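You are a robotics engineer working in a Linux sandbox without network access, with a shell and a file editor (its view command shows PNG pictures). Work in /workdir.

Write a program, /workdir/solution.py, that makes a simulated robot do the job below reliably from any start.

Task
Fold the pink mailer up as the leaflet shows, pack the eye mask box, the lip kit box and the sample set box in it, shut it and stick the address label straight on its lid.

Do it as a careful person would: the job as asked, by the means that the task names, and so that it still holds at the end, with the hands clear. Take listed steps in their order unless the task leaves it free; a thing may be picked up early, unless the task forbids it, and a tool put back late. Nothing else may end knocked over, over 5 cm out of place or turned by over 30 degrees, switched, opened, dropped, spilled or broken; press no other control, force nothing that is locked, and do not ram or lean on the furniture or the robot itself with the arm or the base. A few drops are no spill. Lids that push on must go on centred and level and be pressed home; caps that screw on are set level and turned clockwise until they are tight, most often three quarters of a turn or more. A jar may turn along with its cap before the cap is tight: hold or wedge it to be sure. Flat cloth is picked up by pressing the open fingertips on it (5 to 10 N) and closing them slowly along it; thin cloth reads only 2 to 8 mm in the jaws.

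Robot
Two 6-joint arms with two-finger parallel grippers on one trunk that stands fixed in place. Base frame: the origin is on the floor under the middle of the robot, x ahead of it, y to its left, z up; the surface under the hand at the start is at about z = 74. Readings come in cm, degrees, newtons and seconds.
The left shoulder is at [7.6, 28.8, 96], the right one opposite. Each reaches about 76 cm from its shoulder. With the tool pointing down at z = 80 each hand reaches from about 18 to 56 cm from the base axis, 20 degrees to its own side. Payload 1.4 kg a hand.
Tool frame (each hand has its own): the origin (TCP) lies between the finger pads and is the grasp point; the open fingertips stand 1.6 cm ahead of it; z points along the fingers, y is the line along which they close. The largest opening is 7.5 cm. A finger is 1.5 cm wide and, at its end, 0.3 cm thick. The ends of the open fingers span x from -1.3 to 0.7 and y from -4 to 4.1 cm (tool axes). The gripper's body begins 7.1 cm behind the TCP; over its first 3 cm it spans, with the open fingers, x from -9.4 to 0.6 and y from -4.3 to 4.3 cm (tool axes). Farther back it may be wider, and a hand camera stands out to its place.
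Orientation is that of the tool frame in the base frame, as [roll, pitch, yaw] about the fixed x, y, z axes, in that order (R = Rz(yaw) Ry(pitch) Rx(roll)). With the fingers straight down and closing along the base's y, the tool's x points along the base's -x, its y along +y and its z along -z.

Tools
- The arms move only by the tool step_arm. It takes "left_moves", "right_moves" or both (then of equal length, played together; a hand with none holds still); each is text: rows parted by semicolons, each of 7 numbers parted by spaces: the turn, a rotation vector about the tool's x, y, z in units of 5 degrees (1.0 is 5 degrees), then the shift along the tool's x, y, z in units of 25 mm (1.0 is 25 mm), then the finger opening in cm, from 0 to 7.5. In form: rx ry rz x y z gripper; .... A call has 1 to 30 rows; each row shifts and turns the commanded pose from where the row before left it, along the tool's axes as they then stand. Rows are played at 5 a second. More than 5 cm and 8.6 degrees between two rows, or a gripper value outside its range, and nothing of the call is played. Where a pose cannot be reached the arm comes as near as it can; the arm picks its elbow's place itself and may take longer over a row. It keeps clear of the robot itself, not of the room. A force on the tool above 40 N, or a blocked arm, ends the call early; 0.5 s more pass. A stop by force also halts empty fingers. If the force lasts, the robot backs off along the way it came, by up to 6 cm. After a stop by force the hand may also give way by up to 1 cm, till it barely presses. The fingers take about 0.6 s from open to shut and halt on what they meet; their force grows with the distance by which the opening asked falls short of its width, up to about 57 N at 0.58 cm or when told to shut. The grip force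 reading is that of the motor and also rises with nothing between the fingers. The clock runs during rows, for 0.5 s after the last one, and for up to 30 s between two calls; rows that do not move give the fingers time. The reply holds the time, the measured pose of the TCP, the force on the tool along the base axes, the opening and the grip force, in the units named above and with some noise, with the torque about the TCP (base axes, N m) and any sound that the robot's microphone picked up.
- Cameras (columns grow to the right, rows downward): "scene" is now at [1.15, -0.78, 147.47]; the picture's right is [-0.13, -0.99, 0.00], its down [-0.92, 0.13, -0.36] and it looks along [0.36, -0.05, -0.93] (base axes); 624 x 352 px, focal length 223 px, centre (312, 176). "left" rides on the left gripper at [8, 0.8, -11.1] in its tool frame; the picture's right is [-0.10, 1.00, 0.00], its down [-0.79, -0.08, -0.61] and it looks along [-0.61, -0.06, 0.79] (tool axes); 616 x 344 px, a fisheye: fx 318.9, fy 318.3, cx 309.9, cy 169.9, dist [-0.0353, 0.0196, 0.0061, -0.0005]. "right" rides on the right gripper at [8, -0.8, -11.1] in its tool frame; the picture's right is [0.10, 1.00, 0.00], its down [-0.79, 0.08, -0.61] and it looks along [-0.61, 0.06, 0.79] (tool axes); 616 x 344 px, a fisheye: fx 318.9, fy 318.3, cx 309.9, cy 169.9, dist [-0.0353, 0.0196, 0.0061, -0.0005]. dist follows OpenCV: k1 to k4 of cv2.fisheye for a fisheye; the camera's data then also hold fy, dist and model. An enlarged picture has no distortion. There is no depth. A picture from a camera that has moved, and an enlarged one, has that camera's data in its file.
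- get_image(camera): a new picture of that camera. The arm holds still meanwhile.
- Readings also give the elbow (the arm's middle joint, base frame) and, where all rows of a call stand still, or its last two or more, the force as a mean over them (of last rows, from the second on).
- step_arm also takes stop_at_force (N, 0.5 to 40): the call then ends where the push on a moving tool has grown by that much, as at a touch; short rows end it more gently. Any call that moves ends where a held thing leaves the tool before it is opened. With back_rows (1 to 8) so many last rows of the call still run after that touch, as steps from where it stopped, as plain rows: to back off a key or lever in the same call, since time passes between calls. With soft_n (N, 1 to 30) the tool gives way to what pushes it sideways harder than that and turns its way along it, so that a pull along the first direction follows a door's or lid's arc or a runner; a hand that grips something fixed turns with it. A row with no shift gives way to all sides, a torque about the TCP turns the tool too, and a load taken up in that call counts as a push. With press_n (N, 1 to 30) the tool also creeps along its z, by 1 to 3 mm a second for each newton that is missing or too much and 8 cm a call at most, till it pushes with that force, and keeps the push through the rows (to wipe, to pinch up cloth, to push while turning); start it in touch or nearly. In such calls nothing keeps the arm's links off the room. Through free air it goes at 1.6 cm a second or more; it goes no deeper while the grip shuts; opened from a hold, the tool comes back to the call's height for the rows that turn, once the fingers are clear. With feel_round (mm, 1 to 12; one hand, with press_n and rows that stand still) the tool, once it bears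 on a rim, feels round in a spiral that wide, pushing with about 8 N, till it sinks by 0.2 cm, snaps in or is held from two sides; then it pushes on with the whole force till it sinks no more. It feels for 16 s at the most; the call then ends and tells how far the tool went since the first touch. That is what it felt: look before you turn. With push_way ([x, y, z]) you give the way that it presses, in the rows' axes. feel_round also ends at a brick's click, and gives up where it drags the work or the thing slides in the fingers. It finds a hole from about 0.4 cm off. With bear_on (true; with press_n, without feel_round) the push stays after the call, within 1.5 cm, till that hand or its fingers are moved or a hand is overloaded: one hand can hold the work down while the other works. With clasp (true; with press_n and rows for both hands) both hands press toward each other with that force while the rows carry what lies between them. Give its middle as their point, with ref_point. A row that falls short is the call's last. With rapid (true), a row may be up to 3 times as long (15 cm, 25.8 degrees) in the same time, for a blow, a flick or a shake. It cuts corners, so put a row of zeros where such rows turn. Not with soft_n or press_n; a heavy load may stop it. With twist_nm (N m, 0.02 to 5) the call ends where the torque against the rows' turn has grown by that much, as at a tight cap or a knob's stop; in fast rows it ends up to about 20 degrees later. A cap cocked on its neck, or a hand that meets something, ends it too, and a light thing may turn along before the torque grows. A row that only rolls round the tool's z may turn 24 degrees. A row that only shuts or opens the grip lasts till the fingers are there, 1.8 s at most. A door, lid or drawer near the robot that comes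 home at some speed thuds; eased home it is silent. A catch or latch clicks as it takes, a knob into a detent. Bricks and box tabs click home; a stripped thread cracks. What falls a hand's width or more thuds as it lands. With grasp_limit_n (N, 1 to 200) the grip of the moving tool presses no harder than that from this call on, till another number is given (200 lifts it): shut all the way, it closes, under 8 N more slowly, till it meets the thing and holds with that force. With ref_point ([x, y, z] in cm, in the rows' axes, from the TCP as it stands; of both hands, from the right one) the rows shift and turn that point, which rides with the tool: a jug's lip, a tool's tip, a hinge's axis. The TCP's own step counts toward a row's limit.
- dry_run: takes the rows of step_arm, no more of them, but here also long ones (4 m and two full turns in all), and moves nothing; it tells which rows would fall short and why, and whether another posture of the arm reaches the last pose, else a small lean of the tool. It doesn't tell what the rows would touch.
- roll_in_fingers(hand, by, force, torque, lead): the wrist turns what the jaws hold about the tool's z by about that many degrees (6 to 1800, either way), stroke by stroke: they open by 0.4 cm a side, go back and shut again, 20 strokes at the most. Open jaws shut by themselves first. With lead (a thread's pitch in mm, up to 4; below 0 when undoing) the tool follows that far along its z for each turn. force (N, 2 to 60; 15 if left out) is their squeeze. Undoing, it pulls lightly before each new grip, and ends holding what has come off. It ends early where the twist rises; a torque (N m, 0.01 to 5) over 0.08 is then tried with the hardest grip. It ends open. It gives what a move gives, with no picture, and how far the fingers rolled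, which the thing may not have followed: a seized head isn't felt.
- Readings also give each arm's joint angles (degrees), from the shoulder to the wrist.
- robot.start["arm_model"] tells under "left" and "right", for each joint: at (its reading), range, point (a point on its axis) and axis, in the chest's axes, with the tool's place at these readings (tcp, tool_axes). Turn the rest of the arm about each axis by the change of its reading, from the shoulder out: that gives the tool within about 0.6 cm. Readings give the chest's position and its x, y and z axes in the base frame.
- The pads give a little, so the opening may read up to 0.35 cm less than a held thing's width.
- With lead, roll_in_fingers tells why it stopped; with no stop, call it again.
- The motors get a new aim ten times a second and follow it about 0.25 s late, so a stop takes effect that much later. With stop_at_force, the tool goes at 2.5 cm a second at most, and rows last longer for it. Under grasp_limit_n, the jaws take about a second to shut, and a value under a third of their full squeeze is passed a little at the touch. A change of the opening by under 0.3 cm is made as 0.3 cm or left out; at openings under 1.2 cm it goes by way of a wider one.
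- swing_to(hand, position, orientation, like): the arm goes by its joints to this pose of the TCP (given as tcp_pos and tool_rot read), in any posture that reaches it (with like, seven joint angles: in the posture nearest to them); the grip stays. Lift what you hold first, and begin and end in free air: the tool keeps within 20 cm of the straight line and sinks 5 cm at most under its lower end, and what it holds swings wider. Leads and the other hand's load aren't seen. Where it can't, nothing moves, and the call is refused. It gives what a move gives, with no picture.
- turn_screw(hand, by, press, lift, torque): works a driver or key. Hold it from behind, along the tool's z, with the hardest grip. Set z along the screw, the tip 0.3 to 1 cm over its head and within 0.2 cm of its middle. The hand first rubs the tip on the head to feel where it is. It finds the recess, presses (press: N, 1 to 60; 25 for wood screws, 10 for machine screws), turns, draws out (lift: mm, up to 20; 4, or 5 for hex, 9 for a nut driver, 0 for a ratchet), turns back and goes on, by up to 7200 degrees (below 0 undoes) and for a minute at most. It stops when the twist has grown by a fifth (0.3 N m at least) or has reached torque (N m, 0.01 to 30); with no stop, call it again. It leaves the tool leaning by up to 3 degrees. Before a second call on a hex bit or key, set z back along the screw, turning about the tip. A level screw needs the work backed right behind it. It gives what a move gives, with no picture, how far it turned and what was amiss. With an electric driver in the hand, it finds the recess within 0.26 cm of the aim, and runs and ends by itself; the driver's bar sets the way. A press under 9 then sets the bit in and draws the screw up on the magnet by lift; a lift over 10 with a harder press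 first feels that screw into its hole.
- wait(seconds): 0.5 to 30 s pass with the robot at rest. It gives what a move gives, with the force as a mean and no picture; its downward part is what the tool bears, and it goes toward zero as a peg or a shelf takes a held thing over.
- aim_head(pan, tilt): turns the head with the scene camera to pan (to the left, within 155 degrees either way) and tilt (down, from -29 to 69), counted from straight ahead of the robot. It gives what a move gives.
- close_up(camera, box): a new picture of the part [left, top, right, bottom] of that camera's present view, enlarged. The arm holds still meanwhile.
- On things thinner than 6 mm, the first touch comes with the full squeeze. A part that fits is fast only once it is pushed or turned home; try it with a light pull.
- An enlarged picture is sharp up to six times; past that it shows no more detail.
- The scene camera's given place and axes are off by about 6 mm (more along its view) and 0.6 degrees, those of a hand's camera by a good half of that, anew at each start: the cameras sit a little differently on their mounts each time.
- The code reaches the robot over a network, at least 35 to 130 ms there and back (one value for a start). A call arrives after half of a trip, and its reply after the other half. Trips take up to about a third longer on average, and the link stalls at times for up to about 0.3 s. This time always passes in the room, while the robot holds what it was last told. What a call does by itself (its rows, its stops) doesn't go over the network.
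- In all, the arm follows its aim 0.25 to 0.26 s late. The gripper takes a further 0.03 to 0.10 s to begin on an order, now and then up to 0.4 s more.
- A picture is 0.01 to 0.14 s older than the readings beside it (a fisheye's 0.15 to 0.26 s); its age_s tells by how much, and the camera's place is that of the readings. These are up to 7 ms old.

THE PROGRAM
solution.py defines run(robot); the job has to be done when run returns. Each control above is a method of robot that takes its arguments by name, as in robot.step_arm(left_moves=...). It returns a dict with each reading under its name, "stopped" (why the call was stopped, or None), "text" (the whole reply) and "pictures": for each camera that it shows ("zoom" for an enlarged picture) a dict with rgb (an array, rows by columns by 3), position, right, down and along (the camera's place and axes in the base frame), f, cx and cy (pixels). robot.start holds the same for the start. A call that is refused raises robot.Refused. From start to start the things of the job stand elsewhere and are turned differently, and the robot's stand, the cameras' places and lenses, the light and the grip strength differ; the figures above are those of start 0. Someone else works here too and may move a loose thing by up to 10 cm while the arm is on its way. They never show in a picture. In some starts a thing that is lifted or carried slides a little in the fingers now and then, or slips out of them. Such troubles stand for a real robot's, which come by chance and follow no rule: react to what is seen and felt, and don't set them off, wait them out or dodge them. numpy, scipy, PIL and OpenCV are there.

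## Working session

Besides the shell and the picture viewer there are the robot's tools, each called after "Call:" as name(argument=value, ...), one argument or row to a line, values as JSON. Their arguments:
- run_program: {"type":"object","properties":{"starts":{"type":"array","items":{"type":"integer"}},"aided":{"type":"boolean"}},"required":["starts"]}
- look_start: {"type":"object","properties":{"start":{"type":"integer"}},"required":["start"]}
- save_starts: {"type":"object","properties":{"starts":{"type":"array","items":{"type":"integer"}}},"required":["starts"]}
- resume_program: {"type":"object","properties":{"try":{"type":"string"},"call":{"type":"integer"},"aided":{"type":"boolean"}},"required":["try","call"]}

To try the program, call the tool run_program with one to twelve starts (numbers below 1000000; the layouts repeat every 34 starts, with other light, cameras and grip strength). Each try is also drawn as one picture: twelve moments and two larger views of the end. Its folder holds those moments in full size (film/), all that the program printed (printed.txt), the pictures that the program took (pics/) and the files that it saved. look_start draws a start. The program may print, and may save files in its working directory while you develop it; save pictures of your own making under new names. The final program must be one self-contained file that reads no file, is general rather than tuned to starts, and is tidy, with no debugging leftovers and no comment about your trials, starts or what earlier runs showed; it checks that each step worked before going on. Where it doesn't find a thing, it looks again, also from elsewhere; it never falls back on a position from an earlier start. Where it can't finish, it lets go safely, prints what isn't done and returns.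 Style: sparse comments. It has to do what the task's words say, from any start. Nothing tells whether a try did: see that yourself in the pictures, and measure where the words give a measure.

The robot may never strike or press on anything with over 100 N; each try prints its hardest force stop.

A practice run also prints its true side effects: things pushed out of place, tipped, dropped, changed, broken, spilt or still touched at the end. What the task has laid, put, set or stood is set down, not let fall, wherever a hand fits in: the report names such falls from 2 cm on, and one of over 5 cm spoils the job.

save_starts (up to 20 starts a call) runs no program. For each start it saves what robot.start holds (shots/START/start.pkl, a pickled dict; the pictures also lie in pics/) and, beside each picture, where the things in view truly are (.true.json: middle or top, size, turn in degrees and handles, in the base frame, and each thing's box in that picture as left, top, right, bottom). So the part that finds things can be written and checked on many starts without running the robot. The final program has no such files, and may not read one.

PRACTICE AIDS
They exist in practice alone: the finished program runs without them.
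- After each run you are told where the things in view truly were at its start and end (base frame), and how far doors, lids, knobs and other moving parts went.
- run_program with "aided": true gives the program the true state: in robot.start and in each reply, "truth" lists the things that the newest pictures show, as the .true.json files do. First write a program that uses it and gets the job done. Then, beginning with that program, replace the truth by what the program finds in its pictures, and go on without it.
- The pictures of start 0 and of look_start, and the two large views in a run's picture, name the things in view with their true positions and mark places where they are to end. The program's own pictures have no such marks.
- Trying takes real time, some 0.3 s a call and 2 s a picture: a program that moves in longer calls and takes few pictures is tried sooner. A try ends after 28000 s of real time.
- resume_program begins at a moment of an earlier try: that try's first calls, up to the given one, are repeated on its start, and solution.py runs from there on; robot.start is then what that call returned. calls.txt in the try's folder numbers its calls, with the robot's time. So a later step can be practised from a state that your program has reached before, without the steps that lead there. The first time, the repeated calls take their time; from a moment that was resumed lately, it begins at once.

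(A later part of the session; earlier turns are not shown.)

```bash
cd /workdir && cat src/c_view.py src/d_model.py src/e_fit.py
```

```text
class View:
    """A picture with its camera's corrected pose."""

    def __init__(self, pic, rig, arm=None):
        self.pic, self.rig, self.arm = pic, rig, arm
        self.rgb = cv2.GaussianBlur(pic["rgb"].astype(np.float32), (0, 0), 0.8) + 6
        self.light = np.log(self.rgb[..., 1])
        self.red = np.log(self.rgb[..., 0]) - self.light
        self.blue = np.log(self.rgb[..., 2]) - self.light
        self.size = V(*self.rgb.shape[1::-1])
        self.given = V(*pic["position"]), np.array([pic["right"], pic["down"], pic["along"]], float)
        self.arms = np.vstack([other.outline() for other in rig.arms.values() if other is not arm])
        if arm:
            self.q, self.opening = arm.q, arm.opening
            self.mount = (self.given[0] - arm.read_p) @ arm.read_R, self.given[1] @ arm.read_R
        self.place()

    def pose(self, error):
        if not self.arm:
            eye, axes = self.given
            return eye + error[:3] @ axes, turn(error[3:]).T @ axes
        p, R = self.arm.true_pose(self.q, error)
        return p + R @ (self.mount[0] + error[12:15]), self.mount[1] @ turn(error[15:]).T @ R.T

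    def place(self, error=None, slip=np.zeros(6)):
        """Set the camera's pose from the calibration and a small slip of this one picture."""
        if error is None:
            error = self.arm.error if self.arm else self.rig.head_error
        eye, axes = self.pose(error)
        self.eye, self.axes = eye + slip[:3], axes @ turn(slip[3:]).T

    def pose_jacobian(self, error):
        eye, axes = self.pose(error)
        moved = [self.pose(error + 0.1 * e) for e in np.eye(len(error))]
        return np.array([np.r_[p - eye, rotvec(a.T @ axes)] for p, a in moved]).T / 0.1

    def px(self, points):
        d, pic = (np.asarray(points, float) - self.eye) @ self.axes.T, self.pic
        if pic.get("model") == "fisheye":
            r = np.hypot(d[..., 0], d[..., 1]) + 1e-9
            t = np.arctan2(r, d[..., 2])
            scale = t * np.polyval(np.r_[pic["dist"][::-1], 1], t * t) / r
        else:
            scale = 1 / np.maximum(d[..., 2], 1e-3)
        return d[..., :2] * scale[..., None] * (pic["f"], pic.get("fy", pic["f"])) + (pic["cx"] - 0.5, pic["cy"] - 0.5)

    def rays(self, px):
        pic = self.pic
        d = (np.asarray(px, float) + 0.5 - (pic["cx"], pic["cy"])) / (pic["f"], pic.get("fy", pic["f"]))
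        depth = np.ones(d.shape[:-1])
        if pic.get("model") == "fisheye":
            r = t = np.linalg.norm(d, axis=-1) + 1e-9
            for _ in range(6):
                t = r / np.polyval(np.r_[pic["dist"][::-1], 1], t * t)
            depth = r / np.tan(t)
        return np.concatenate([d, depth[..., None]], -1) @ self.axes

    def on_level(self, px, z):
        rays = self.rays(px)
        return self.eye + rays * ((z - self.eye[2]) / np.minimum(rays[..., 2:], -1e-6))

    def sees(self, points, border=3):
        px = self.px(points)
        ahead = (points - self.eye) @ self.axes[2] > 2
        return ahead & (px > border).all(-1) & (px < self.size - 1 - border).all(-1)

    def hidden(self, points):
        """Which of the points lie behind an arm."""
        sight, out = points - self.eye, np.zeros(points.shape[:-1], bool)
        length = np.linalg.norm(sight, axis=-1)
        for sphere in self.arms:
            centre = sphere[:3] - self.eye
            along = np.clip(sight @ centre / length, 0, length)
            out |= centre @ centre - along * (2 * sight @ centre / length - along) < sphere[3] ** 2
        return out

    def sample(self, image, px):
        px = px.astype(np.float32)
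        return cv2.remap(image, px[..., 0], px[..., 1], cv2.INTER_LINEAR, borderMode=cv2.BORDER_REPLICATE)

    def gradient(self, points, normal):
        """How the picture's coordinate along each normal grows as the point moves."""
        return np.stack([((self.px(points + 0.01 * e) - self.px(points - 0.01 * e)) * normal).sum(-1) / 0.02
                         for e in np.eye(3)], -1)


# The blank in flat coordinates: u along the floor, v towards the lid, z up from the table.
CARD = 0.3
WALL = 6.3


def _panels():
    ear = [(8.98, 6.25), (14.1, 6.25), (14.42, 6.6), (14.42, 10.4), (12.0, 11.72), (8.98, 11.98)]
    wing = [(8.18, 12.4), (9.3, 12.7), (10.4, 13.35), (11.5, 14.35), (12.5, 15.7), (13.5, 17.3),
            (13.5, 21.25), (8.18, 23.0)]
    tuck = [(7.72, 23.64), (7.72, 27.3), (7.55, 28.1), (7.1, 28.75), (6.5, 29.17), (5.7, 29.32)]

    def flip(outline, a, b=1):
        return [(a * u, b * v) for u, v in outline]

    def both(outline):
        return outline + flip(outline, -1)[::-1]

    # name: parent, point on the crease, its axis, outline
    out = {"floor": (None, (0, 0), (1, 0), both([(9.33, -5.9), (9.33, 5.9)])),
           "front": ("floor", (0, -5.9), (-1, 0),
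                     both([(9.0, -5.9), (9.0, -12.12), (1.05, -12.12), (0.85, -11.5), (0.35, -11.1)])),
           "back": ("floor", (0, 5.9), (1, 0), both([(9.0, 5.9), (9.0, 12.19)])),
           "lid": ("back", (0, 12.19), (1, 0), both([(8.18, 12.19), (8.18, 23.64)])),
           "tuck": ("lid", (0, 23.64), (1, 0), both(tuck))}
    for side, k in (("R", 1), ("L", -1)):
        for name, parent, u, outline in (
                ("outer", "floor", 9.33, [(9.33, -6.0), (15.63, -6.0), (15.63, 6.0), (9.33, 6.0)]),
                ("top", "outer" + side, 15.63, [(15.63, -5.6), (16.31, -5.6), (16.31, 5.6), (15.63, 5.6)]),
                ("inner", "top" + side, 16.31, [(16.31, -5.6), (22.42, -5.3), (22.42, 5.3), (16.31, 5.6)]),
                ("earF", "front", 8.98, flip(ear, 1, -1)), ("earB", "back", 8.98, ear), ("wing", "lid", 8.18, wing)):
            out[name + side] = (parent, (u * k, 0), (0, -k), flip(outline, k))
    return out


PANELS = _panels()
NAMES = list(PANELS)
CORNERS = np.cumsum([0] + [len(panel[3]) for panel in PANELS.values()])


def _carries():
    """carries[i, j]: the crease of panel i moves panel j."""
    out = np.eye(len(NAMES), dtype=bool)
    for j, name in enumerate(NAMES[1:], 1):
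        out[:, j] |= out[:, NAMES.index(PANELS[name][0])]
    return out


def _layout():
    ids = np.full((1000, 1000), -1, np.int8)
    for i, name in enumerate(NAMES):
        mask = np.zeros(ids.shape, np.uint8)
        cv2.fillPoly(mask, [np.round((np.array(PANELS[name][3]) + (25, 15)) * 320).astype(np.int32)], 1, shift=4)
        ids[mask > 0] = i
    return ids


CARRIES = _carries()
LAYOUT = _layout()


def panel_at(uv):
    cell = np.clip(np.round((uv + (25, 15)) * 20), 0, 999).astype(int)
    return LAYOUT[cell[..., 1], cell[..., 0]]


def _edge_samples(step=0.6):
    """Rows of: panel, u, v, outward direction, the panel across the crease or -1."""
    rows = []
    for i, name in enumerate(NAMES):
        outline = np.array(PANELS[name][3])
        for a, b in zip(outline, np.roll(outline, -1, 0)):
            count = max(1, int(np.linalg.norm(b - a) / step))
            normal = unit([(b - a)[1], (a - b)[0]])
            for t in (np.arange(count) + 0.5) / count:
                p = a + (b - a) * t
                out = normal if panel_at(p - 0.15 * normal) == i else -normal
                other = int(panel_at(p + 0.12 * out))
                joined = other >= 0 and (PANELS[NAMES[other]][0] == name or PANELS[name][0] == NAMES[other])
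                rows.append((i, *p, *out, other if joined else -1))
    return np.array(rows)


EDGES = _edge_samples()


class Mailer:
    """Pose of the mailer's floor and the angles of its creases."""

    def __init__(self, R, t, angles=None):
        self.R, self.t = R, np.array(t, float)
        self.angles = {**dict.fromkeys(NAMES[1:], 0.0), **(angles or {})}
        frames = {"floor": (self.R, self.t)}
        self.pivots, self.axes = np.zeros((2, len(NAMES), 3))
        for i, name in enumerate(NAMES[1:], 1):
            parent, point, axis, _ = PANELS[name]
            pivot, Q = V(*point, CARD / 2), turn(V(*axis, 0) * self.angles[name])
            R, t = frames[parent]
            frames[name] = R @ Q, t + R @ (pivot - Q @ pivot)
            self.pivots[i], self.axes[i] = R @ pivot + t, R @ V(*axis, 0)
        self.Rs, self.ts = (np.array(part) for part in zip(*frames.values()))

    @classmethod
    def lying(cls, x, y, yaw, angles=None):
        return cls(rz(yaw), V(x, y, TABLE), angles)

    def __call__(self, u, v, z=0.0):
        return self.t + self.R @ V(u, v, z)

    def __getitem__(self, crease):
        return self.angles[crease]

    def local(self, points):
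        return (np.asarray(points) - self.t) @ self.R

    @property
    def yaw(self):
        return bearing(self.R[:, 0])

    @property
    def centre(self):
        """The middle of the back wall's crease, about which the blank balances."""
        return self(0, 5.9)

    def frame(self, panel):
        return self.Rs[NAMES.index(panel)]

    def bent(self, **angles):
        return Mailer(self.R, self.t, {**self.angles, **angles})

    def placed(self, centre, R):
        return Mailer(R, centre - 5.9 * R[:, 1], self.angles)

    def towards(self, other, share):
        """That share of the way to the other's pose and angles."""
        moved = self.placed(self.centre + share * (other.centre - self.centre), turn(share * rotvec(other.R @ self.R.T)) @ self.R)
        return moved.bent(**{name: a + share * (other[name] - a) for name, a in self.angles.items()})

    def rim(self):
        k = EDGES[::3, 0].astype(int)
        return np.einsum("nij,nj->ni", self.Rs[k, :, :2], EDGES[::3, 1:3]) + self.ts[k]

    def outlines(self):
        """The corners of all panels, panel after panel."""
        return np.vstack([np.array(PANELS[name][3]) @ R.T[:2] + t + CARD / 2 * R[:, 2] for name, R, t in zip(NAMES, self.Rs, self.ts)])

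    def on(self, panel, u, v, z=CARD / 2):
        i = NAMES.index(panel)
        return self.Rs[i] @ V(u, v, z) + self.ts[i]

    def blocks(self, *panels):
        out = []
        for name in panels or NAMES:
            outline = np.array(PANELS[name][3])
            low, high = outline.min(0), outline.max(0)
            out.append(Block(self.on(name, *(low + high) / 2), self.frame(name), V(*(high - low) / 2, CARD / 2)))
        return out

    def first_hit(self, eye, points, skip=None):
        """Along the rays from the eye through the points: the nearest panel and its range (1 at the point)."""
        start = np.einsum("kji,kj->ki", self.Rs, eye - self.ts)
        way = (points - eye) @ self.Rs
        reach = (CARD / 2 - start[:, None, 2]) / np.where(np.abs(way[..., 2]) < 1e-6, 1e-6, way[..., 2])
        hit = panel_at(start[:, None, :2] + reach[..., None] * way[..., :2]) == np.arange(len(NAMES))[:, None]
        if skip is not None:
            hit[skip, np.arange(len(points))] = False
        reach = np.where(hit & (reach > 0), reach, np.inf)
        best = reach.min(0)
        return np.where(np.isfinite(best), reach.argmin(0), -1), best


Matches = namedtuple("Matches", "panel points normal offset scale plain tried")


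def edge_matches(view, m, reach):
    """The model's visible edges and how far from them (px) the picture shows them, within reach (cm)."""
    k = EDGES[:, 0].astype(int)
    Rs, ts = m.Rs[k], m.ts[k]
    facing = np.sign(((view.eye - ts) * Rs[:, :, 2]).sum(1))
    points = np.einsum("nij,nj->ni", Rs, np.c_[EDGES[:, 1:3], CARD / 2 * (1 + facing)]) + ts
    outward = np.einsum("nij,nj->ni", Rs[:, :, :2], EDGES[:, 3:5])
    sight = points - view.eye
    dist = np.linalg.norm(sight, axis=1)
    across = np.cross(sight, np.cross(outward, Rs[:, :, 2]))
    across *= (np.sign((across * outward).sum(1)) / (np.linalg.norm(across, axis=1) + 1e-9))[:, None]
    ok = view.sees(points) & (np.abs((Rs[:, :, 2] * sight).sum(1)) > 0.12 * dist)
    ok &= m.first_hit(view.eye, points - 0.15 * outward, k)[1] > 1 - 0.25 / dist
    ok &= np.maximum(*[m.first_hit(view.eye, points + s * across, k)[0] for s in (0.35, 0.7)]) < 0
    if not ok.any():
        return None
    k, points, across, dist = k[ok], points[ok], across[ok], dist[ok]
    px = view.px(points)
    along = view.px(points + 0.1 * np.cross(outward, Rs[:, :, 2])[ok]) - px
    normal = along[:, ::-1] * (1, -1) / (np.linalg.norm(along, axis=1)[:, None] + 1e-9)
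    normal *= np.sign((normal * (view.px(points + 0.1 * across) - px)).sum(1))[:, None]
    scale = view.pic["f"] / dist
    span = np.clip(reach * scale, 2.5, 45)[:, None]
    steps = np.arange(-int(span.max()) - 6, int(span.max()) + 7)
    line = px[:, None] + steps[None, :, None] * normal[:, None]
    red, light = view.sample(view.red, line), view.sample(view.light, line)
    inside = (line > 0).all(2) & (line < view.size - 1).all(2)
    s = steps[4:-4]
    slope = red[:, 3:-5] - red[:, 5:-3]
    good = (red[:, :-8] - red[:, 8:] > 0.14) & (np.abs(light[:, :-8] - light[:, 8:]) < 0.45)
    good &= (np.abs(s) <= span) & inside[:, :-8] & inside[:, 8:]
    score = np.where(good, slope * np.exp(-0.5 * (s / span) ** 2), 0)
    row, j = np.arange(len(k)), np.clip(score.argmax(1), 1, len(s) - 2)
    a, b, c = slope[row, j - 1], slope[row, j], slope[row, j + 1]
    found = (score[row, j] > 0.03) & (b >= a) & (b >= c)
    offset = s[j] + np.clip(0.5 * (a - c) / np.minimum(a - 2 * b + c, -1e-6), -0.5, 0.5)
    plain = ~view.hidden(points)
    return Matches(k[found], points[found], normal[found], offset[found], scale[found], plain[found], plain.sum())


def fingertip(view, k):
    """Where a hand's camera shows the end of an open finger against the pink card, or None."""
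    p, R = view.arm.true_pose(view.q)
    x, y = np.round(view.px(p + R @ V(0.6, k * 3.9, 1.62))).astype(int) - 28
    patch = cv2.resize(view.rgb[y:y + 56, x:x + 56, 0], None, fx=4, fy=4, interpolation=cv2.INTER_CUBIC)
    finger, ground = np.percentile(patch[-24:], 15), np.median(patch[:40])
    if np.percentile(view.red[y:y + 20, x + 8:x + 48], 5) < 0.15:
        return None
    count, labels, stats, _ = cv2.connectedComponentsWithStats((patch < (finger + ground) / 2).astype(np.uint8))
    if count < 2 or ground < 1.7 * finger:
        return None
    rows, columns = np.nonzero(labels == 1 + stats[1:, cv2.CC_STAT_AREA].argmax())
    top = rows.min()
    end = columns[rows < top + 12]
    around = patch[max(0, top - 40):max(1, top - 12), max(0, end.min() - 24):end.max() + 24]
    if top < 30 or rows.max() < len(patch) - 1 or np.ptp(end) > 48 or around.min() < 0.8 * ground:
        return None
    return V(x, y) + (V(end.mean(), top) - 1.5) / 4


def calibrate_camera(arm, views):
    """Fit the hand camera's mount to the fingertips: the arm's errors and their information matrix."""
    info = np.diag(arm.SPREAD ** -2.0)
    seen = {k: [px for px in (fingertip(view, k) for view in views) if px is not None] for k in (-1, 1)}
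    seen = {k: np.median(px, 0) for k, px in seen.items() if px}
    if not seen:
        return arm.error, info

    def misses(error):
        views[0].place(error)
        p, R = arm.true_pose(views[0].q, error)
        return np.concatenate([views[0].px(p + R @ V(0.6, k * 3.9, 1.62)) - px for k, px in seen.items()])

    miss = misses(arm.error)
    J = np.stack([misses(arm.error + 0.1 * e) - miss for e in np.eye(len(info))], 1) / 0.1
    info = info + J.T @ J
    return arm.error - np.linalg.solve(info, J.T @ miss), info


Fit = namedtuple("Fit", "mailer share count spread")


def fit_mailer(views, start, shift=1.5, spin=4.0, free=None, priors=None, lift=0.0,
               reaches=(2.5, 1.8, 1.2, 0.8, 0.5, 0.35)):
    """Fit the mailer's pose and its free creases {name: spread} to the views.

    With priors {arm or None: (mean, information)}, the calibration of those cameras is fitted too.
    """
    free, priors = free or {}, priors or {}
    creases = [NAMES.index(name) for name in free]
    slips = [V(.1, .1, .1, .2, .2, .2) if view.arm else V(.03, .03, .03, .02, .02, .02) for view in views]
    spread = np.r_[shift, shift, 0.03 + lift, 0.1 + 4 * lift, 0.1 + 4 * lift, spin, list(free.values()), np.concatenate(slips)]
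    own, first, blocks = 6 + len(free), len(spread), {}
    for key, (mean, _) in priors.items():
        blocks[key], first = slice(first, first + len(mean)), first + len(mean)
    info, x = np.zeros((first, first)), np.zeros(first)
    info[:len(spread), :len(spread)] = np.diag(spread ** -2.0)
    for key, block in blocks.items():
        info[block, block] = priors[key][1]
    camera = [view.pose_jacobian(priors[view.arm][0]) if view.arm in priors else None for view in views]

    def state():
        for i, view in enumerate(views):
            error = priors[view.arm][0] + x[blocks[view.arm]] if view.arm in priors else None
            view.place(error, x[own + 6 * i:own + 6 * i + 6])
        angles = {name: start[name] + change for name, change in zip(free, x[6:])}
        return Mailer(turn(x[3:6]) @ start.R, start.t + x[:3], {**start.angles, **angles})

    for reach in reaches:
        m, rows, found = state(), [], []
        for i, view in enumerate(views):
            e = edge_matches(view, m, reach)
            if not e or not len(e.panel):
                continue
            g = view.gradient(e.points, e.normal)
            J = np.zeros((len(g), len(x)))
            J[:, :6] = np.c_[g, np.radians(np.cross(e.points - m.t, g))]
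            for j, c in enumerate(creases):
                J[:, 6 + j] = np.radians(np.cross(e.points - m.pivots[c], g) @ m.axes[c]) * CARRIES[c, e.panel]
            J[:, own + 6 * i:own + 6 * i + 6] = moved = -np.c_[g, np.radians(np.cross(e.points - view.eye, g))]
            if camera[i] is not None:
                J[:, blocks[view.arm]] = moved @ camera[i]
            rows.append(J)
            found.append((e.offset, e.scale, e.plain, [e.tried]))
        if not rows:
            return Fit(start, 0.0, 0, dict(free))
        J = np.vstack(rows)
        offset, scale, plain, tried = map(np.concatenate, zip(*found))
        step = np.zeros(len(x))
        for _ in range(6):
            weight = 1 / (1 + ((offset - J @ step) / np.maximum(0.35 * reach * scale, 1.2)) ** 2) ** 2
            weight /= 1.5 ** 2 + (0.12 * scale) ** 2
            H = J.T @ (J * weight[:, None]) + info
            step = np.linalg.solve(H, J.T @ (weight * offset) - info @ x)
        x += step
    m = state()
    for key, block in blocks.items():
        if key:
            key.error = priors[key][0] + x[block]
        else:
            views[0].rig.head_error = priors[key][0] + x[block]
    close = np.abs(offset - J @ step) < np.maximum(1.5, 0.15 * scale)
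    return Fit(m, (close & plain).sum() / max(tried.sum(), 20), int(close.sum()), dict(zip(free, np.sqrt(np.diag(np.linalg.inv(H)))[6:])))


class Plan:
    """The view warped onto a level plane, as seen from straight above."""

    def __init__(self, view, z, x_range, y_range, step):
        xs, ys = np.arange(*x_range, step), np.arange(*y_range, step)
        self.origin, self.step = V(xs[0], ys[0]), step
        self.points = np.stack([*np.meshgrid(xs, ys), np.full((len(ys), len(xs)), z)], -1)
        self.seen = view.sees(self.points, 1)
        px = view.px(self.points)
        self.red, self.blue, self.light = (view.sample(image, px) for image in (view.red, view.blue, view.light))

    def xy(self, cell):
        return self.origin + self.step * np.asarray(cell, float)


def table_colour(view):
    plan = Plan(view, TABLE, (25, 60), (-45, 30), 1.0)
    grey = plan.seen & (np.abs(plan.red) < 0.2) & (np.abs(plan.blue) < 0.25) & (plan.light > 4.2)
    return [np.median(image[grey]) for image in (plan.red, plan.blue, plan.light)]


def pinkness(view):
    """1 where the picture shows pink card, -1 where it shows something else and 0 where it is too dark to tell."""
    red, blue, light = table_colour(view)
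    pink = (view.red - red > 0.2) & (view.red - red < 0.9) & (view.blue - blue > -0.08)
    return np.where(pink, 1, np.where(view.light > light - 0.5, -1, 0)).astype(np.float32)


def find_blank(view):
    """Coarse pose of the flat blank and the share of it that shows pink."""
    plan = Plan(view, TABLE + CARD, (-10, 100), (-65, 70), 0.5)
    evidence = view.sample(pinkness(view), view.px(plan.points)) * plan.seen
    grid = np.stack(np.meshgrid(*[np.arange(-31, 31.1, 0.5)] * 2), -1)
    best = (-np.inf,)
    for yaw in range(-180, 180, 3):
        shape = (panel_at(grid @ rz(yaw)[:2, :2]) >= 0).astype(np.float32)
        _, score, _, cell = cv2.minMaxLoc(cv2.matchTemplate(evidence, shape, cv2.TM_CCORR))
        best = max(best, (score / shape.sum(), *(plan.xy(cell) + 31), yaw))
    return Mailer.lying(*best[1:]), best[0]


class Silhouette:
    """Rates a mailer by the pink that it covers (cm2) and by the corrugated cut edges that it runs along (cm)."""

    def __init__(self, view, m):
        self.view, depth = view, np.linalg.norm(m.centre - view.eye)
        evidence = cv2.resize(pinkness(view), None, fx=0.5, fy=0.5, interpolation=cv2.INTER_AREA)
        rays = view.rays(np.stack(np.meshgrid(*[np.arange(0, n, 8) + 4 for n in view.size]), -1))
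        behind = cv2.resize(np.uint8(view.hidden(view.eye + 1.2 * depth * rays)), evidence.shape[::-1])
        self.evidence = np.where((behind > 0) & (evidence < 0), 0, evidence) * (2 * depth / view.pic["f"]) ** 2
        grey, kernel = np.log(view.pic["rgb"].mean(-1, dtype=np.float32) + 20), np.ones((5, 5), np.uint8)
        dashes = [cv2.dilate(cv2.morphologyEx(grey, op, kernel), kernel[:3, :3]) for op in (cv2.MORPH_TOPHAT, cv2.MORPH_BLACKHAT)]
        self.dashes = cv2.GaussianBlur(np.clip(np.minimum(*dashes) / 0.15 - 0.4, 0, 1), (0, 0), 1.2)

    def cover(self, outlines):
        mask = np.zeros(self.evidence.shape, np.uint8)
        for outline in np.split(np.round(4 * self.view.px(outlines)).astype(np.int32), CORNERS[1:-1]):
            cv2.fillPoly(mask, [outline], 1, shift=3)
        return self.evidence[mask > 0].sum()

    def cuts(self, m, crease):
        edges = EDGES[(EDGES[:, 5] < 0) & CARRIES[NAMES.index(crease), EDGES[:, 0].astype(int)]]
        k, eye = edges[:, 0].astype(int), self.view.eye
        points = np.einsum("nij,nj->ni", m.Rs[k], np.c_[edges[:, 1:3], np.full(len(k), CARD / 2)]) + m.ts[k]
        facing = (np.einsum("nij,nj->ni", m.Rs[k, :, :2], edges[:, 3:5]) * (eye - points)).sum(1) > 15
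        shown = facing & self.view.sees(points) & (m.first_hit(eye, points, k)[1] > 0.995)
        return 0.6 * self.view.sample(self.dashes, self.view.px(points)[None])[0] @ shown

    def best_angle(self, m, crease, spread):
        """The mailer with that crease at its likeliest angle."""
        def score(change):
            bent = m.bent(**{crease: m[crease] + change})
            return 0.3 * self.cover(bent.outlines()) + 2 * self.cuts(bent, crease) - 0.4 * (change / spread) ** 2

        return m.bent(**{crease: m[crease] + max(np.linspace(-3.5, 3.5, 29) * spread, key=score)})

    def best_place(self, m):
        """The mailer shifted and turned on the table till it covers the pink best."""
        corners, x = m.outlines() - m.centre, np.zeros(3)
        for step, count in ((3.5, 3), (1.6, 2), (0.7, 2)):
            x = max(x + step * np.mgrid[[slice(-count, count + 1)] * 3].reshape(3, -1).T * (1, 1, 3.5),
                    key=lambda x: self.cover(m.centre + V(*x[:2], 0) + corners @ rz(x[2]).T))
        return m.placed(m.centre + V(*x[:2], 0), rz(x[2]) @ m.R)


def fit_creases(views, m, shift, spin, free, lift):
    """Fit the mailer, and again from where a scan in the first view puts its looser creases."""
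    fit = fit_mailer(views, m, shift, spin, free, lift=lift)
    loose = [name for name in NAMES if free.get(name, 0) >= 4]
    if not loose:
        return fit
    silhouette, m = Silhouette(views[0], m), Mailer(fit.mailer.R, fit.mailer.t, m.angles)
    for name in loose:
        m = silhouette.best_angle(m, name, free[name])
    return fit_mailer(views, m, shift, spin, {name: min(spread, 3) for name, spread in free.items()}, lift=lift, reaches=(1.2, 0.8, 0.5, 0.35))
```

Call:
run_program(
  starts=[4,7],
  aided=true,
)

```text
start 4: the program ran to its end; ended at 252 s after 120 calls; force stops 0; side effects: parcel front is still touched; parcel right front ear is still touched; picture: runs/086_start4/film.png
truly, at the start (base frame, cm): pink mailer middle [36.6, -5.0, 74.1], turned -91.0 degrees; eye mask box middle [46.0, -43.1, 74.8], turned -52.0 degrees; pink mailer inside top [37.0, -5.0, 74.3], turned -91.0 degrees; lip kit box middle [29.1, -38.5, 74.8], turned -45.0 degrees; sample set box middle [51.3, -26.4, 74.8], turned 76.0 degrees; address label middle [39.3, 32.5, 81.5], turned -111.0 degrees; pink mailer right inner wall middle [36.3, -24.4, 74.1], turned to 0.0 degrees (shut 90.0, open 0.0); label feeder middle [42.6, 31.2, 77.7], turned -111.0 degrees; pink mailer right wall top middle [36.4, -21.0, 74.1], turned to 0.0 degrees (shut 90.0, open 0.0); pink mailer right front ear middle [27.5, -16.5, 74.1], turned to -0.0 degrees (shut 90.0, open 0.0); pink mailer right outer wall middle [36.4, -17.5, 74.1], turned to -0.0 degrees (shut 90.0, open 0.0); pink mailer right back ear middle [45.4, -16.8, 74.1], turned to 0.0 degrees (shut 90.0, open 0.0); pink mailer front wall middle [27.6, -4.9, 74.1], turned to 0.0 degrees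 (shut 90.0, open 0.0); pink mailer left inner wall middle [37.0, 14.4, 74.1], turned to 0.0 degrees (shut 90.0, open 0.0); mailer leaflet middle [63.4, 36.2, 87.3], turned -90.0 degrees; pink mailer left wall top middle [36.9, 11.0, 74.1], turned to 0.0 degrees (shut 90.0, open 0.0)
truly, at the end (base frame, cm): pink mailer middle [43.3, -2.2, 74.1], turned -96.0 degrees; eye mask box middle [40.5, -43.7, 74.8], turned 0.0 degrees; pink mailer inside top [43.6, -2.2, 74.3], turned -96.0 degrees; lip kit box middle [52.6, -43.5, 74.8], turned 0.0 degrees; sample set box middle [30.3, -50.8, 74.8], turned 0.0 degrees; address label middle [39.3, 32.5, 81.5], turned -111.0 degrees; pink mailer right front ear middle [39.1, -10.5, 77.1], turned to 96.0 degrees (shut 90.0, open 0.0); pink mailer right outer wall middle [41.9, -14.6, 74.2], turned to 0.0 degrees (shut 90.0, open 0.0); pink mailer right back ear middle [47.5, -13.2, 77.8], turned to 56.1 degrees (shut 90.0, open 0.0); pink mailer front wall middle [37.5, -1.5, 77.3], turned to 92.3 degrees (shut 90.0, open 0.0); pink mailer left front ear middle [38.9, 10.0, 77.2], turned to 1.3 degrees (shut 90.0, open 0.0); pink mailer right wall top middle [41.5, -18.1, 74.2], turned to 0.8 degrees (shut 90.0, open 0.0); pink mailer left outer wall middle [44.6, 10.2, 74.2], turned to 0.1 degrees (shut 90.0, open 0.0); pink mailer back wall middle [50.6, -3.0, 76.9], turned to 61.6 degrees (shut 90.0, open 0.0); pink mailer right inner wall middle [41.1, -21.5, 74.2], turned to 0.7 degrees (shut 90.0, open 0.0); pink mailer left wall top middle [45.0, 13.7, 74.2], turned to 1.0 degrees (shut 90.0, open 0.0)
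truly, parts that move: pink mailer right inner wall turns from 90 (shut) to 0 (open) degrees: 0 at the start, 0 to 0.8 on the way, 0.7 at the end; pink mailer right wall top turns from 90 (shut) to 0 (open) degrees: 0 at the start, 0 to 1 on the way, 0.8 at the end; pink mailer right front ear turns from 90 (shut) to 0 (open) degrees: -0 at the start, -0 to 172 on the way, 96 at the end; pink mailer right outer wall turns from 90 (shut) to 0 (open) degrees: -0 at the start, -3.3 to 0.1 on the way, 0 at the end; pink mailer right back ear turns from 90 (shut) to 0 (open) degrees: 0 at the start, 0 to 118.8 on the way, 56.1 at the end; pink mailer front wall turns from 90 (shut) to 0 (open) degrees: 0 at the start, 0 to 92.3 on the way, 92.3 at the end; pink mailer left inner wall turns from 90 (shut) to 0 (open) degrees: 0 at the start, 0 to 0.8 on the way, 0.8 at the end; pink mailer left wall top turns from 90 (shut) to 0 (open) degrees: 0 at the start, 0 to 1.1 on the way, 1 at the end
8  0.13  0.  ] 0 0.96
SAVED clear_cartons call 56 t None
STEP fetch_blank
   LOOK 58 (35.7,-5.6,-91) moved [-0. -0.] -0 share 0.82/222 err [-0.89 -0.58] -0 z0.0 tilt0  | 
   LOOK 62 (35.7,-5.6,-91) moved [ 0. -0.] 0 share 0.72/266 err [-0.86 -0.59] -0 z0.0 tilt0 earBR=1/0 | 
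   PEEK 66 lifted M=([36.6,-5.0,74.1],-91.0,0) earBR=50.5
   scooped 0 0.2
   LOOK 73 (35.9,-2.0,-113) moved [-0.1 -0. ] 0 share 0.75/173 err [-0.88 -0.53] 0 z0.1 tilt0  | 
SAVED fetch_blank call 74 t 131.4
STEP crease_back_wall
   SEE 77 over M=([36.7,-1.4,74.9],-81.0,6) back=136.8 front=4.8 wingR=-23.3
   creased 0.2
SAVED crease_back_wall call 79 t 168.3
STEP raise_front_wall
   LOOK 81 (40.1,-2.0,-98) moved [0.5 0.1] 4 share 0.69/165 err [-0.93 -0.52] 0 z3.1 tilt29 back=68/67 lid=1/-1 front=-1/1 wingR=18/-11 | 
   front 0.26
   SEE 87 lowered M=([40.8,-2.0,74.3],-96.0,1) back=77.4 front=88.5
   LOOK 90 (41.4,-3.0,-98) moved [ 2.4 -1. ] -2 share 0.71/77 err [-1.32 -0.6 ] 2 z0.3 tilt2 front=68/61 back=68/74 lid=1/-1 earBR=22 wingR=5 | 
   front again 0.33
SAVED raise_front_wall call 91 t 196.0
STEP right_ears
   SEE 94 ear M=([43.5,-2.4,74.1],-96.0,0) back=61.1 earBR=118.8 front=85.9
   SEE 99 ear M=([43.1,-2.4,74.1],-98.0,0) back=59.2 earBR=69.9 earFR=172 front=87.7
   LOOK 103 (42.3,-2.9,-98) moved [0.9 0.1] 0 share 0.78/132 err [-0.83 -0.53] -0 z0.0 tilt0 front=90/88 back=57/59 lid=1 wingR=3 earBR=72/70 earFR=97/96 | 
SAVED right_ears call 103 t None
STEP clamp_walls
   SEE 106 pulled M=([43.3,-2.2,74.1],-97.0,0) back=61.6 earBR=56.1 earFR=96.4 front=87.1 wingR=-10.8
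   LOOK 108 (42.4,-2.8,-97) moved [0.1 0.1] 1 share 0.75/99 err [-0.9  -0.62] 0 z0.0 tilt0 front=90/87 back=74/62 earBR=73/56 earFR=98/96 | wingR=-10.8
   both ears 0.1
   LOOK 112 (42.4,-2.8,-97) moved [-0.  0.] -0 share 0.69/101 err [-0.91 -0.62] 0 z0.0 tilt0 back=60/62 lid=1 | earBR=56.1 earFR=93.5
   LOOK 114 (42.4,-2.8,-97) moved [-0.  0.] 0 share 0.70/102 err [-0.92 -0.61] 0 z0.0 tilt0 back=60/62 lid=1 | earBR=56.1
   LOOK 116 (42.4,-2.8,-97) moved [0. 0.] 0 share 0.71/105 err [-0.92 -0.58] 0 z0.0 tilt0 back=59/62 lid=1 | earBR=56.1
   LOOK 118 (42.4,-2.8,-97) moved [-0.  0.] 0 share 0.72/106 err [-0.94 -0.56] 0 z0.0 tilt0 back=60/62 lid=1 | earBR=56.1
   clamped 0.1 2.9000000000000004
FAILED clamp_walls Failed('the back wall could not be set upright') call 119 ['drive:2168', 'clamp_walls:1702']
SAVED failed call 119 t 252.0
   SEE 120 failed M=([43.3,-2.2,74.1],-96.0,0) back=61.6 earBR=56.1 earFR=96 front=92.3

start 7: the program ran to its end; ended at 563 s after 304 calls; force stops 0; side effects: none; picture: runs/086_start7/film.png
truly, at the start (base frame, cm): pink mailer middle [31.3, 10.9, 74.1], turned -86.0 degrees; eye mask box middle [51.9, -9.0, 74.8], turned -11.0 degrees; pink mailer inside top [31.7, 10.9, 74.3], turned -86.0 degrees; lip kit box middle [30.5, -30.5, 74.8], turned -5.0 degrees; sample set box middle [45.9, -24.3, 74.8], turned -78.0 degrees; address label middle [39.5, 49.3, 81.5], turned -55.0 degrees; pink mailer left back ear middle [39.4, 23.1, 74.1], turned to 0.0 degrees (shut 90.0, open 0.0); pink mailer left outer wall middle [30.4, 23.3, 74.1], turned to -0.0 degrees (shut 90.0, open 0.0); pink mailer back wall middle [40.3, 11.5, 74.1], turned to -0.0 degrees (shut 90.0, open 0.0); pink mailer left wall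 top middle [30.2, 26.8, 74.1], turned to 0.0 degrees (shut 90.0, open 0.0); pink mailer left inner wall middle [29.9, 30.2, 74.1], turned to 0.0 degrees (shut 90.0, open 0.0); pink mailer left front ear middle [21.6, 21.8, 74.1], turned to -0.0 degrees (shut 90.0, open 0.0); pink mailer left lid wing middle [48.5, 22.6, 74.1], turned to 0.0 degrees (shut 90.0, open 0.0); pink mailer front wall middle [22.3, 10.2, 74.1], turned to 0.0 degrees (shut 90.0, open 0.0); pink mailer lid middle [49.2, 12.1, 74.1], turned to -0.0 degrees (shut 90.0, open 0.0); pink mailer right back ear middle [41.0, -0.1, 74.1], turned to 0.0 degrees (shut 90.0, open 0.0)
truly, at the end (base frame, cm): pink mailer middle [43.5, 3.9, 74.1], turned -80.0 degrees; eye mask box middle [43.4, 3.6, 75.1], turned 98.0 degrees; pink mailer inside top [43.9, 4.0, 74.3], turned -80.0 degrees; lip kit box middle [43.5, 3.8, 76.7], turned 98.0 degrees; sample set box middle [43.4, 3.5, 78.4], turned 98.0 degrees; address label middle [35.5, 48.7, 76.9], turned 35.0 degrees; label feeder middle [42.4, 51.3, 77.7], turned -55.0 degrees; pink mailer left lid wing middle [42.9, 11.6, 84.0], turned to 102.8 degrees (shut 90.0, open 0.0); pink mailer left wall top middle [42.0, 12.8, 80.5], turned to 85.3 degrees (shut 90.0, open 0.0); pink mailer left outer wall middle [42.0, 13.1, 77.3], turned to 89.6 degrees (shut 90.0, open 0.0); pink mailer left inner wall middle [42.1, 12.4, 77.4], turned to 94.0 degrees (shut 90.0, open 0.0); mailer leaflet middle [62.8, 52.1, 87.3], turned -89.0 degrees; pink mailer tuck flap middle [40.1, 3.3, 89.5], turned to 63.4 degrees (shut 90.0, open 0.0)
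truly, parts that move: pink mailer left back ear turns from 90 (shut) to 0 (open) degrees: 0 at the start, -1.1 to 163.4 on the way, 89.5 at the end; pink mailer left outer wall turns from 90 (shut) to 0 (open) degrees: -0 at the start, -0 to 90.6 on the way, 89.6 at the end; pink mailer back wall turns from 90 (shut) to 0 (open) degrees: -0 at the start, -1.1 to 136.5 on the way, 91.2 at the end; pink mailer left wall top turns from 90 (shut) to 0 (open) degrees: 0 at the start, 0 to 99.6 on the way, 85.3 at the end; pink mailer left inner wall turns from 90 (shut) to 0 (open) degrees: 0 at the start, 0 to 109.7 on the way, 94 at the end; pink mailer left front ear turns from 90 (shut) to 0 (open) degrees: -0 at the start, -0 to 149 on the way, 89.5 at the end; pink mailer left lid wing turns from 90 (shut) to 0 (open) degrees: 0 at the start, -1.3 to 172 on the way, 102.8 at the end; pink mailer front wall turns from 90 (shut) to 0 (open) degrees: 0 at the start, 0 to 89.5 on the way, 89.4 at the end
hare 0.62/67 err [-0.51 -0.06] 0 z0.0 tilt0 lid=58/52 tuck=112/115 | back~=91 earBR=89.5 front~=91 topR=80.3
   PEEK 263 56 M=([43.8,4.0,74.1],-82.0,0) back~=90 earBR=89.5 earFR=89.5 front~=90 innerR=99 lid=53.4 outerR=89.6 topL=85.3 topR=80.3 tuck=115.2 wingL=103 wingR=172.0
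   PEEK 265 61 M=([43.9,4.0,74.1],-82.0,0) back~=92 earBR=89.5 earFR=89.5 front~=90 innerR=99 lid=57.9 outerR=89.6 topL=85.3 topR=80.3 tuck=115.2 wingL=103 wingR=172.0
   PEEK 267 66 M=([44.1,3.9,74.1],-83.0,0) back~=91 earBR=89.5 earFR=89.5 front~=90 innerR=99 lid=63.2 outerR=89.6 topL=85.3 topR=80.3 tuck=115.2 wingL=103 wingR=172.0
   NOTE 269 stopped in row 4 (left hand): the held thing left the tool; the commanded pose is now the measured one
   PEEK 273 open M=([44.7,3.5,74.1],-84.0,0) back~=91 earBL=89.5 earFL=89.5 front=89.4 innerL=94 lid=59.5 outerL=89.6 topL=85.3 tuck=66.8 wingL=102.9 wingR=103.2
   SEE 275 pressed M=([45.8,2.8,74.2],-83.0,1) back~=89 earBL=89.5 earFL=89.5 front=89.4 innerL=94 lid=59.6 outerL=89.6 topL=85.3 tuck=62.7 wingL=102.9 wingR=103.2
   LOOK 279 (43.0,3.8,-81) moved [ 0.1 -0.2] -0 share 0.77/139 err [-0.5  -0.07] -1 z0.0 tilt0 lid=97 | back~=90 earFL=89.5 front~=91 tuck=63.4 wingL=102.8
SAVED tuck_in call 279 t None
STEP stick_label
   find address label 0.89
   plan 4.0 (40, 0, 1) [43.    3.83] -81
   LABEL 282 [38.56 48.99 82.52] -55.2 share 0.95 [([39.5, 49.3, 81.5], -55.0, 0)]
   LABEL 284 [38.41 49.15 82.56] -55.1 share 0.88 [([39.5, 49.3, 81.5], -55.0, 0)]
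   PEEK 286 under M=([43.5,3.9,74.1],-80.0,0) back~=90 earBL=89.5 earFL=89.5 front~=91 innerL=94 lid=33.7 outerL=89.6 topL=85.3 tuck=63.4 wingL=102.8
   LABEL 289 [38.64 49.43 89.67] -47.2 share 0.25 off [-0.05 -0.    0.  ] 11.1 [([39.7, 49.6, 89.0], -55.0, 48)]
   find address label 0.66
   plan 3.4 (40, 36, 1) [43.    3.83] -81
   LABEL 294 [51.97 57.86 81.07] 25.1 share 0.23 [([46.6, 51.1, 83.4], 77.0, 23)]
   find address label 0.65
   plan 3.4 (40, 36, 1) [43.    3.83] -81
   LABEL 298 [49.79 56.99 81.93] 22.0 share 0.28 [([35.3, 48.6, 77.3], 31.0, 125)]
   find address label 0.67
   plan 3.4 (40, 36, 1) [43.    3.83] -81
   LABEL 302 [49.49 56.78 82.32] 21.6 share 0.3 [([35.5, 48.7, 76.9], 35.0, 125)]
FAILED stick_label Failed('the label could not be taken') call 303 ['drive:2168', 'stick_label:2051', 'take_label:2035']
SAVED failed call 303 t 563.1
   SEE 304 failed M=([43.5,3.9,74.1],-80.0,0) back~=90 earBL=89.5 earFL=89.5 front~=91 innerL=94 outerL=89.6 topL=85.3 tuck=63.4 wingL=102.8
```

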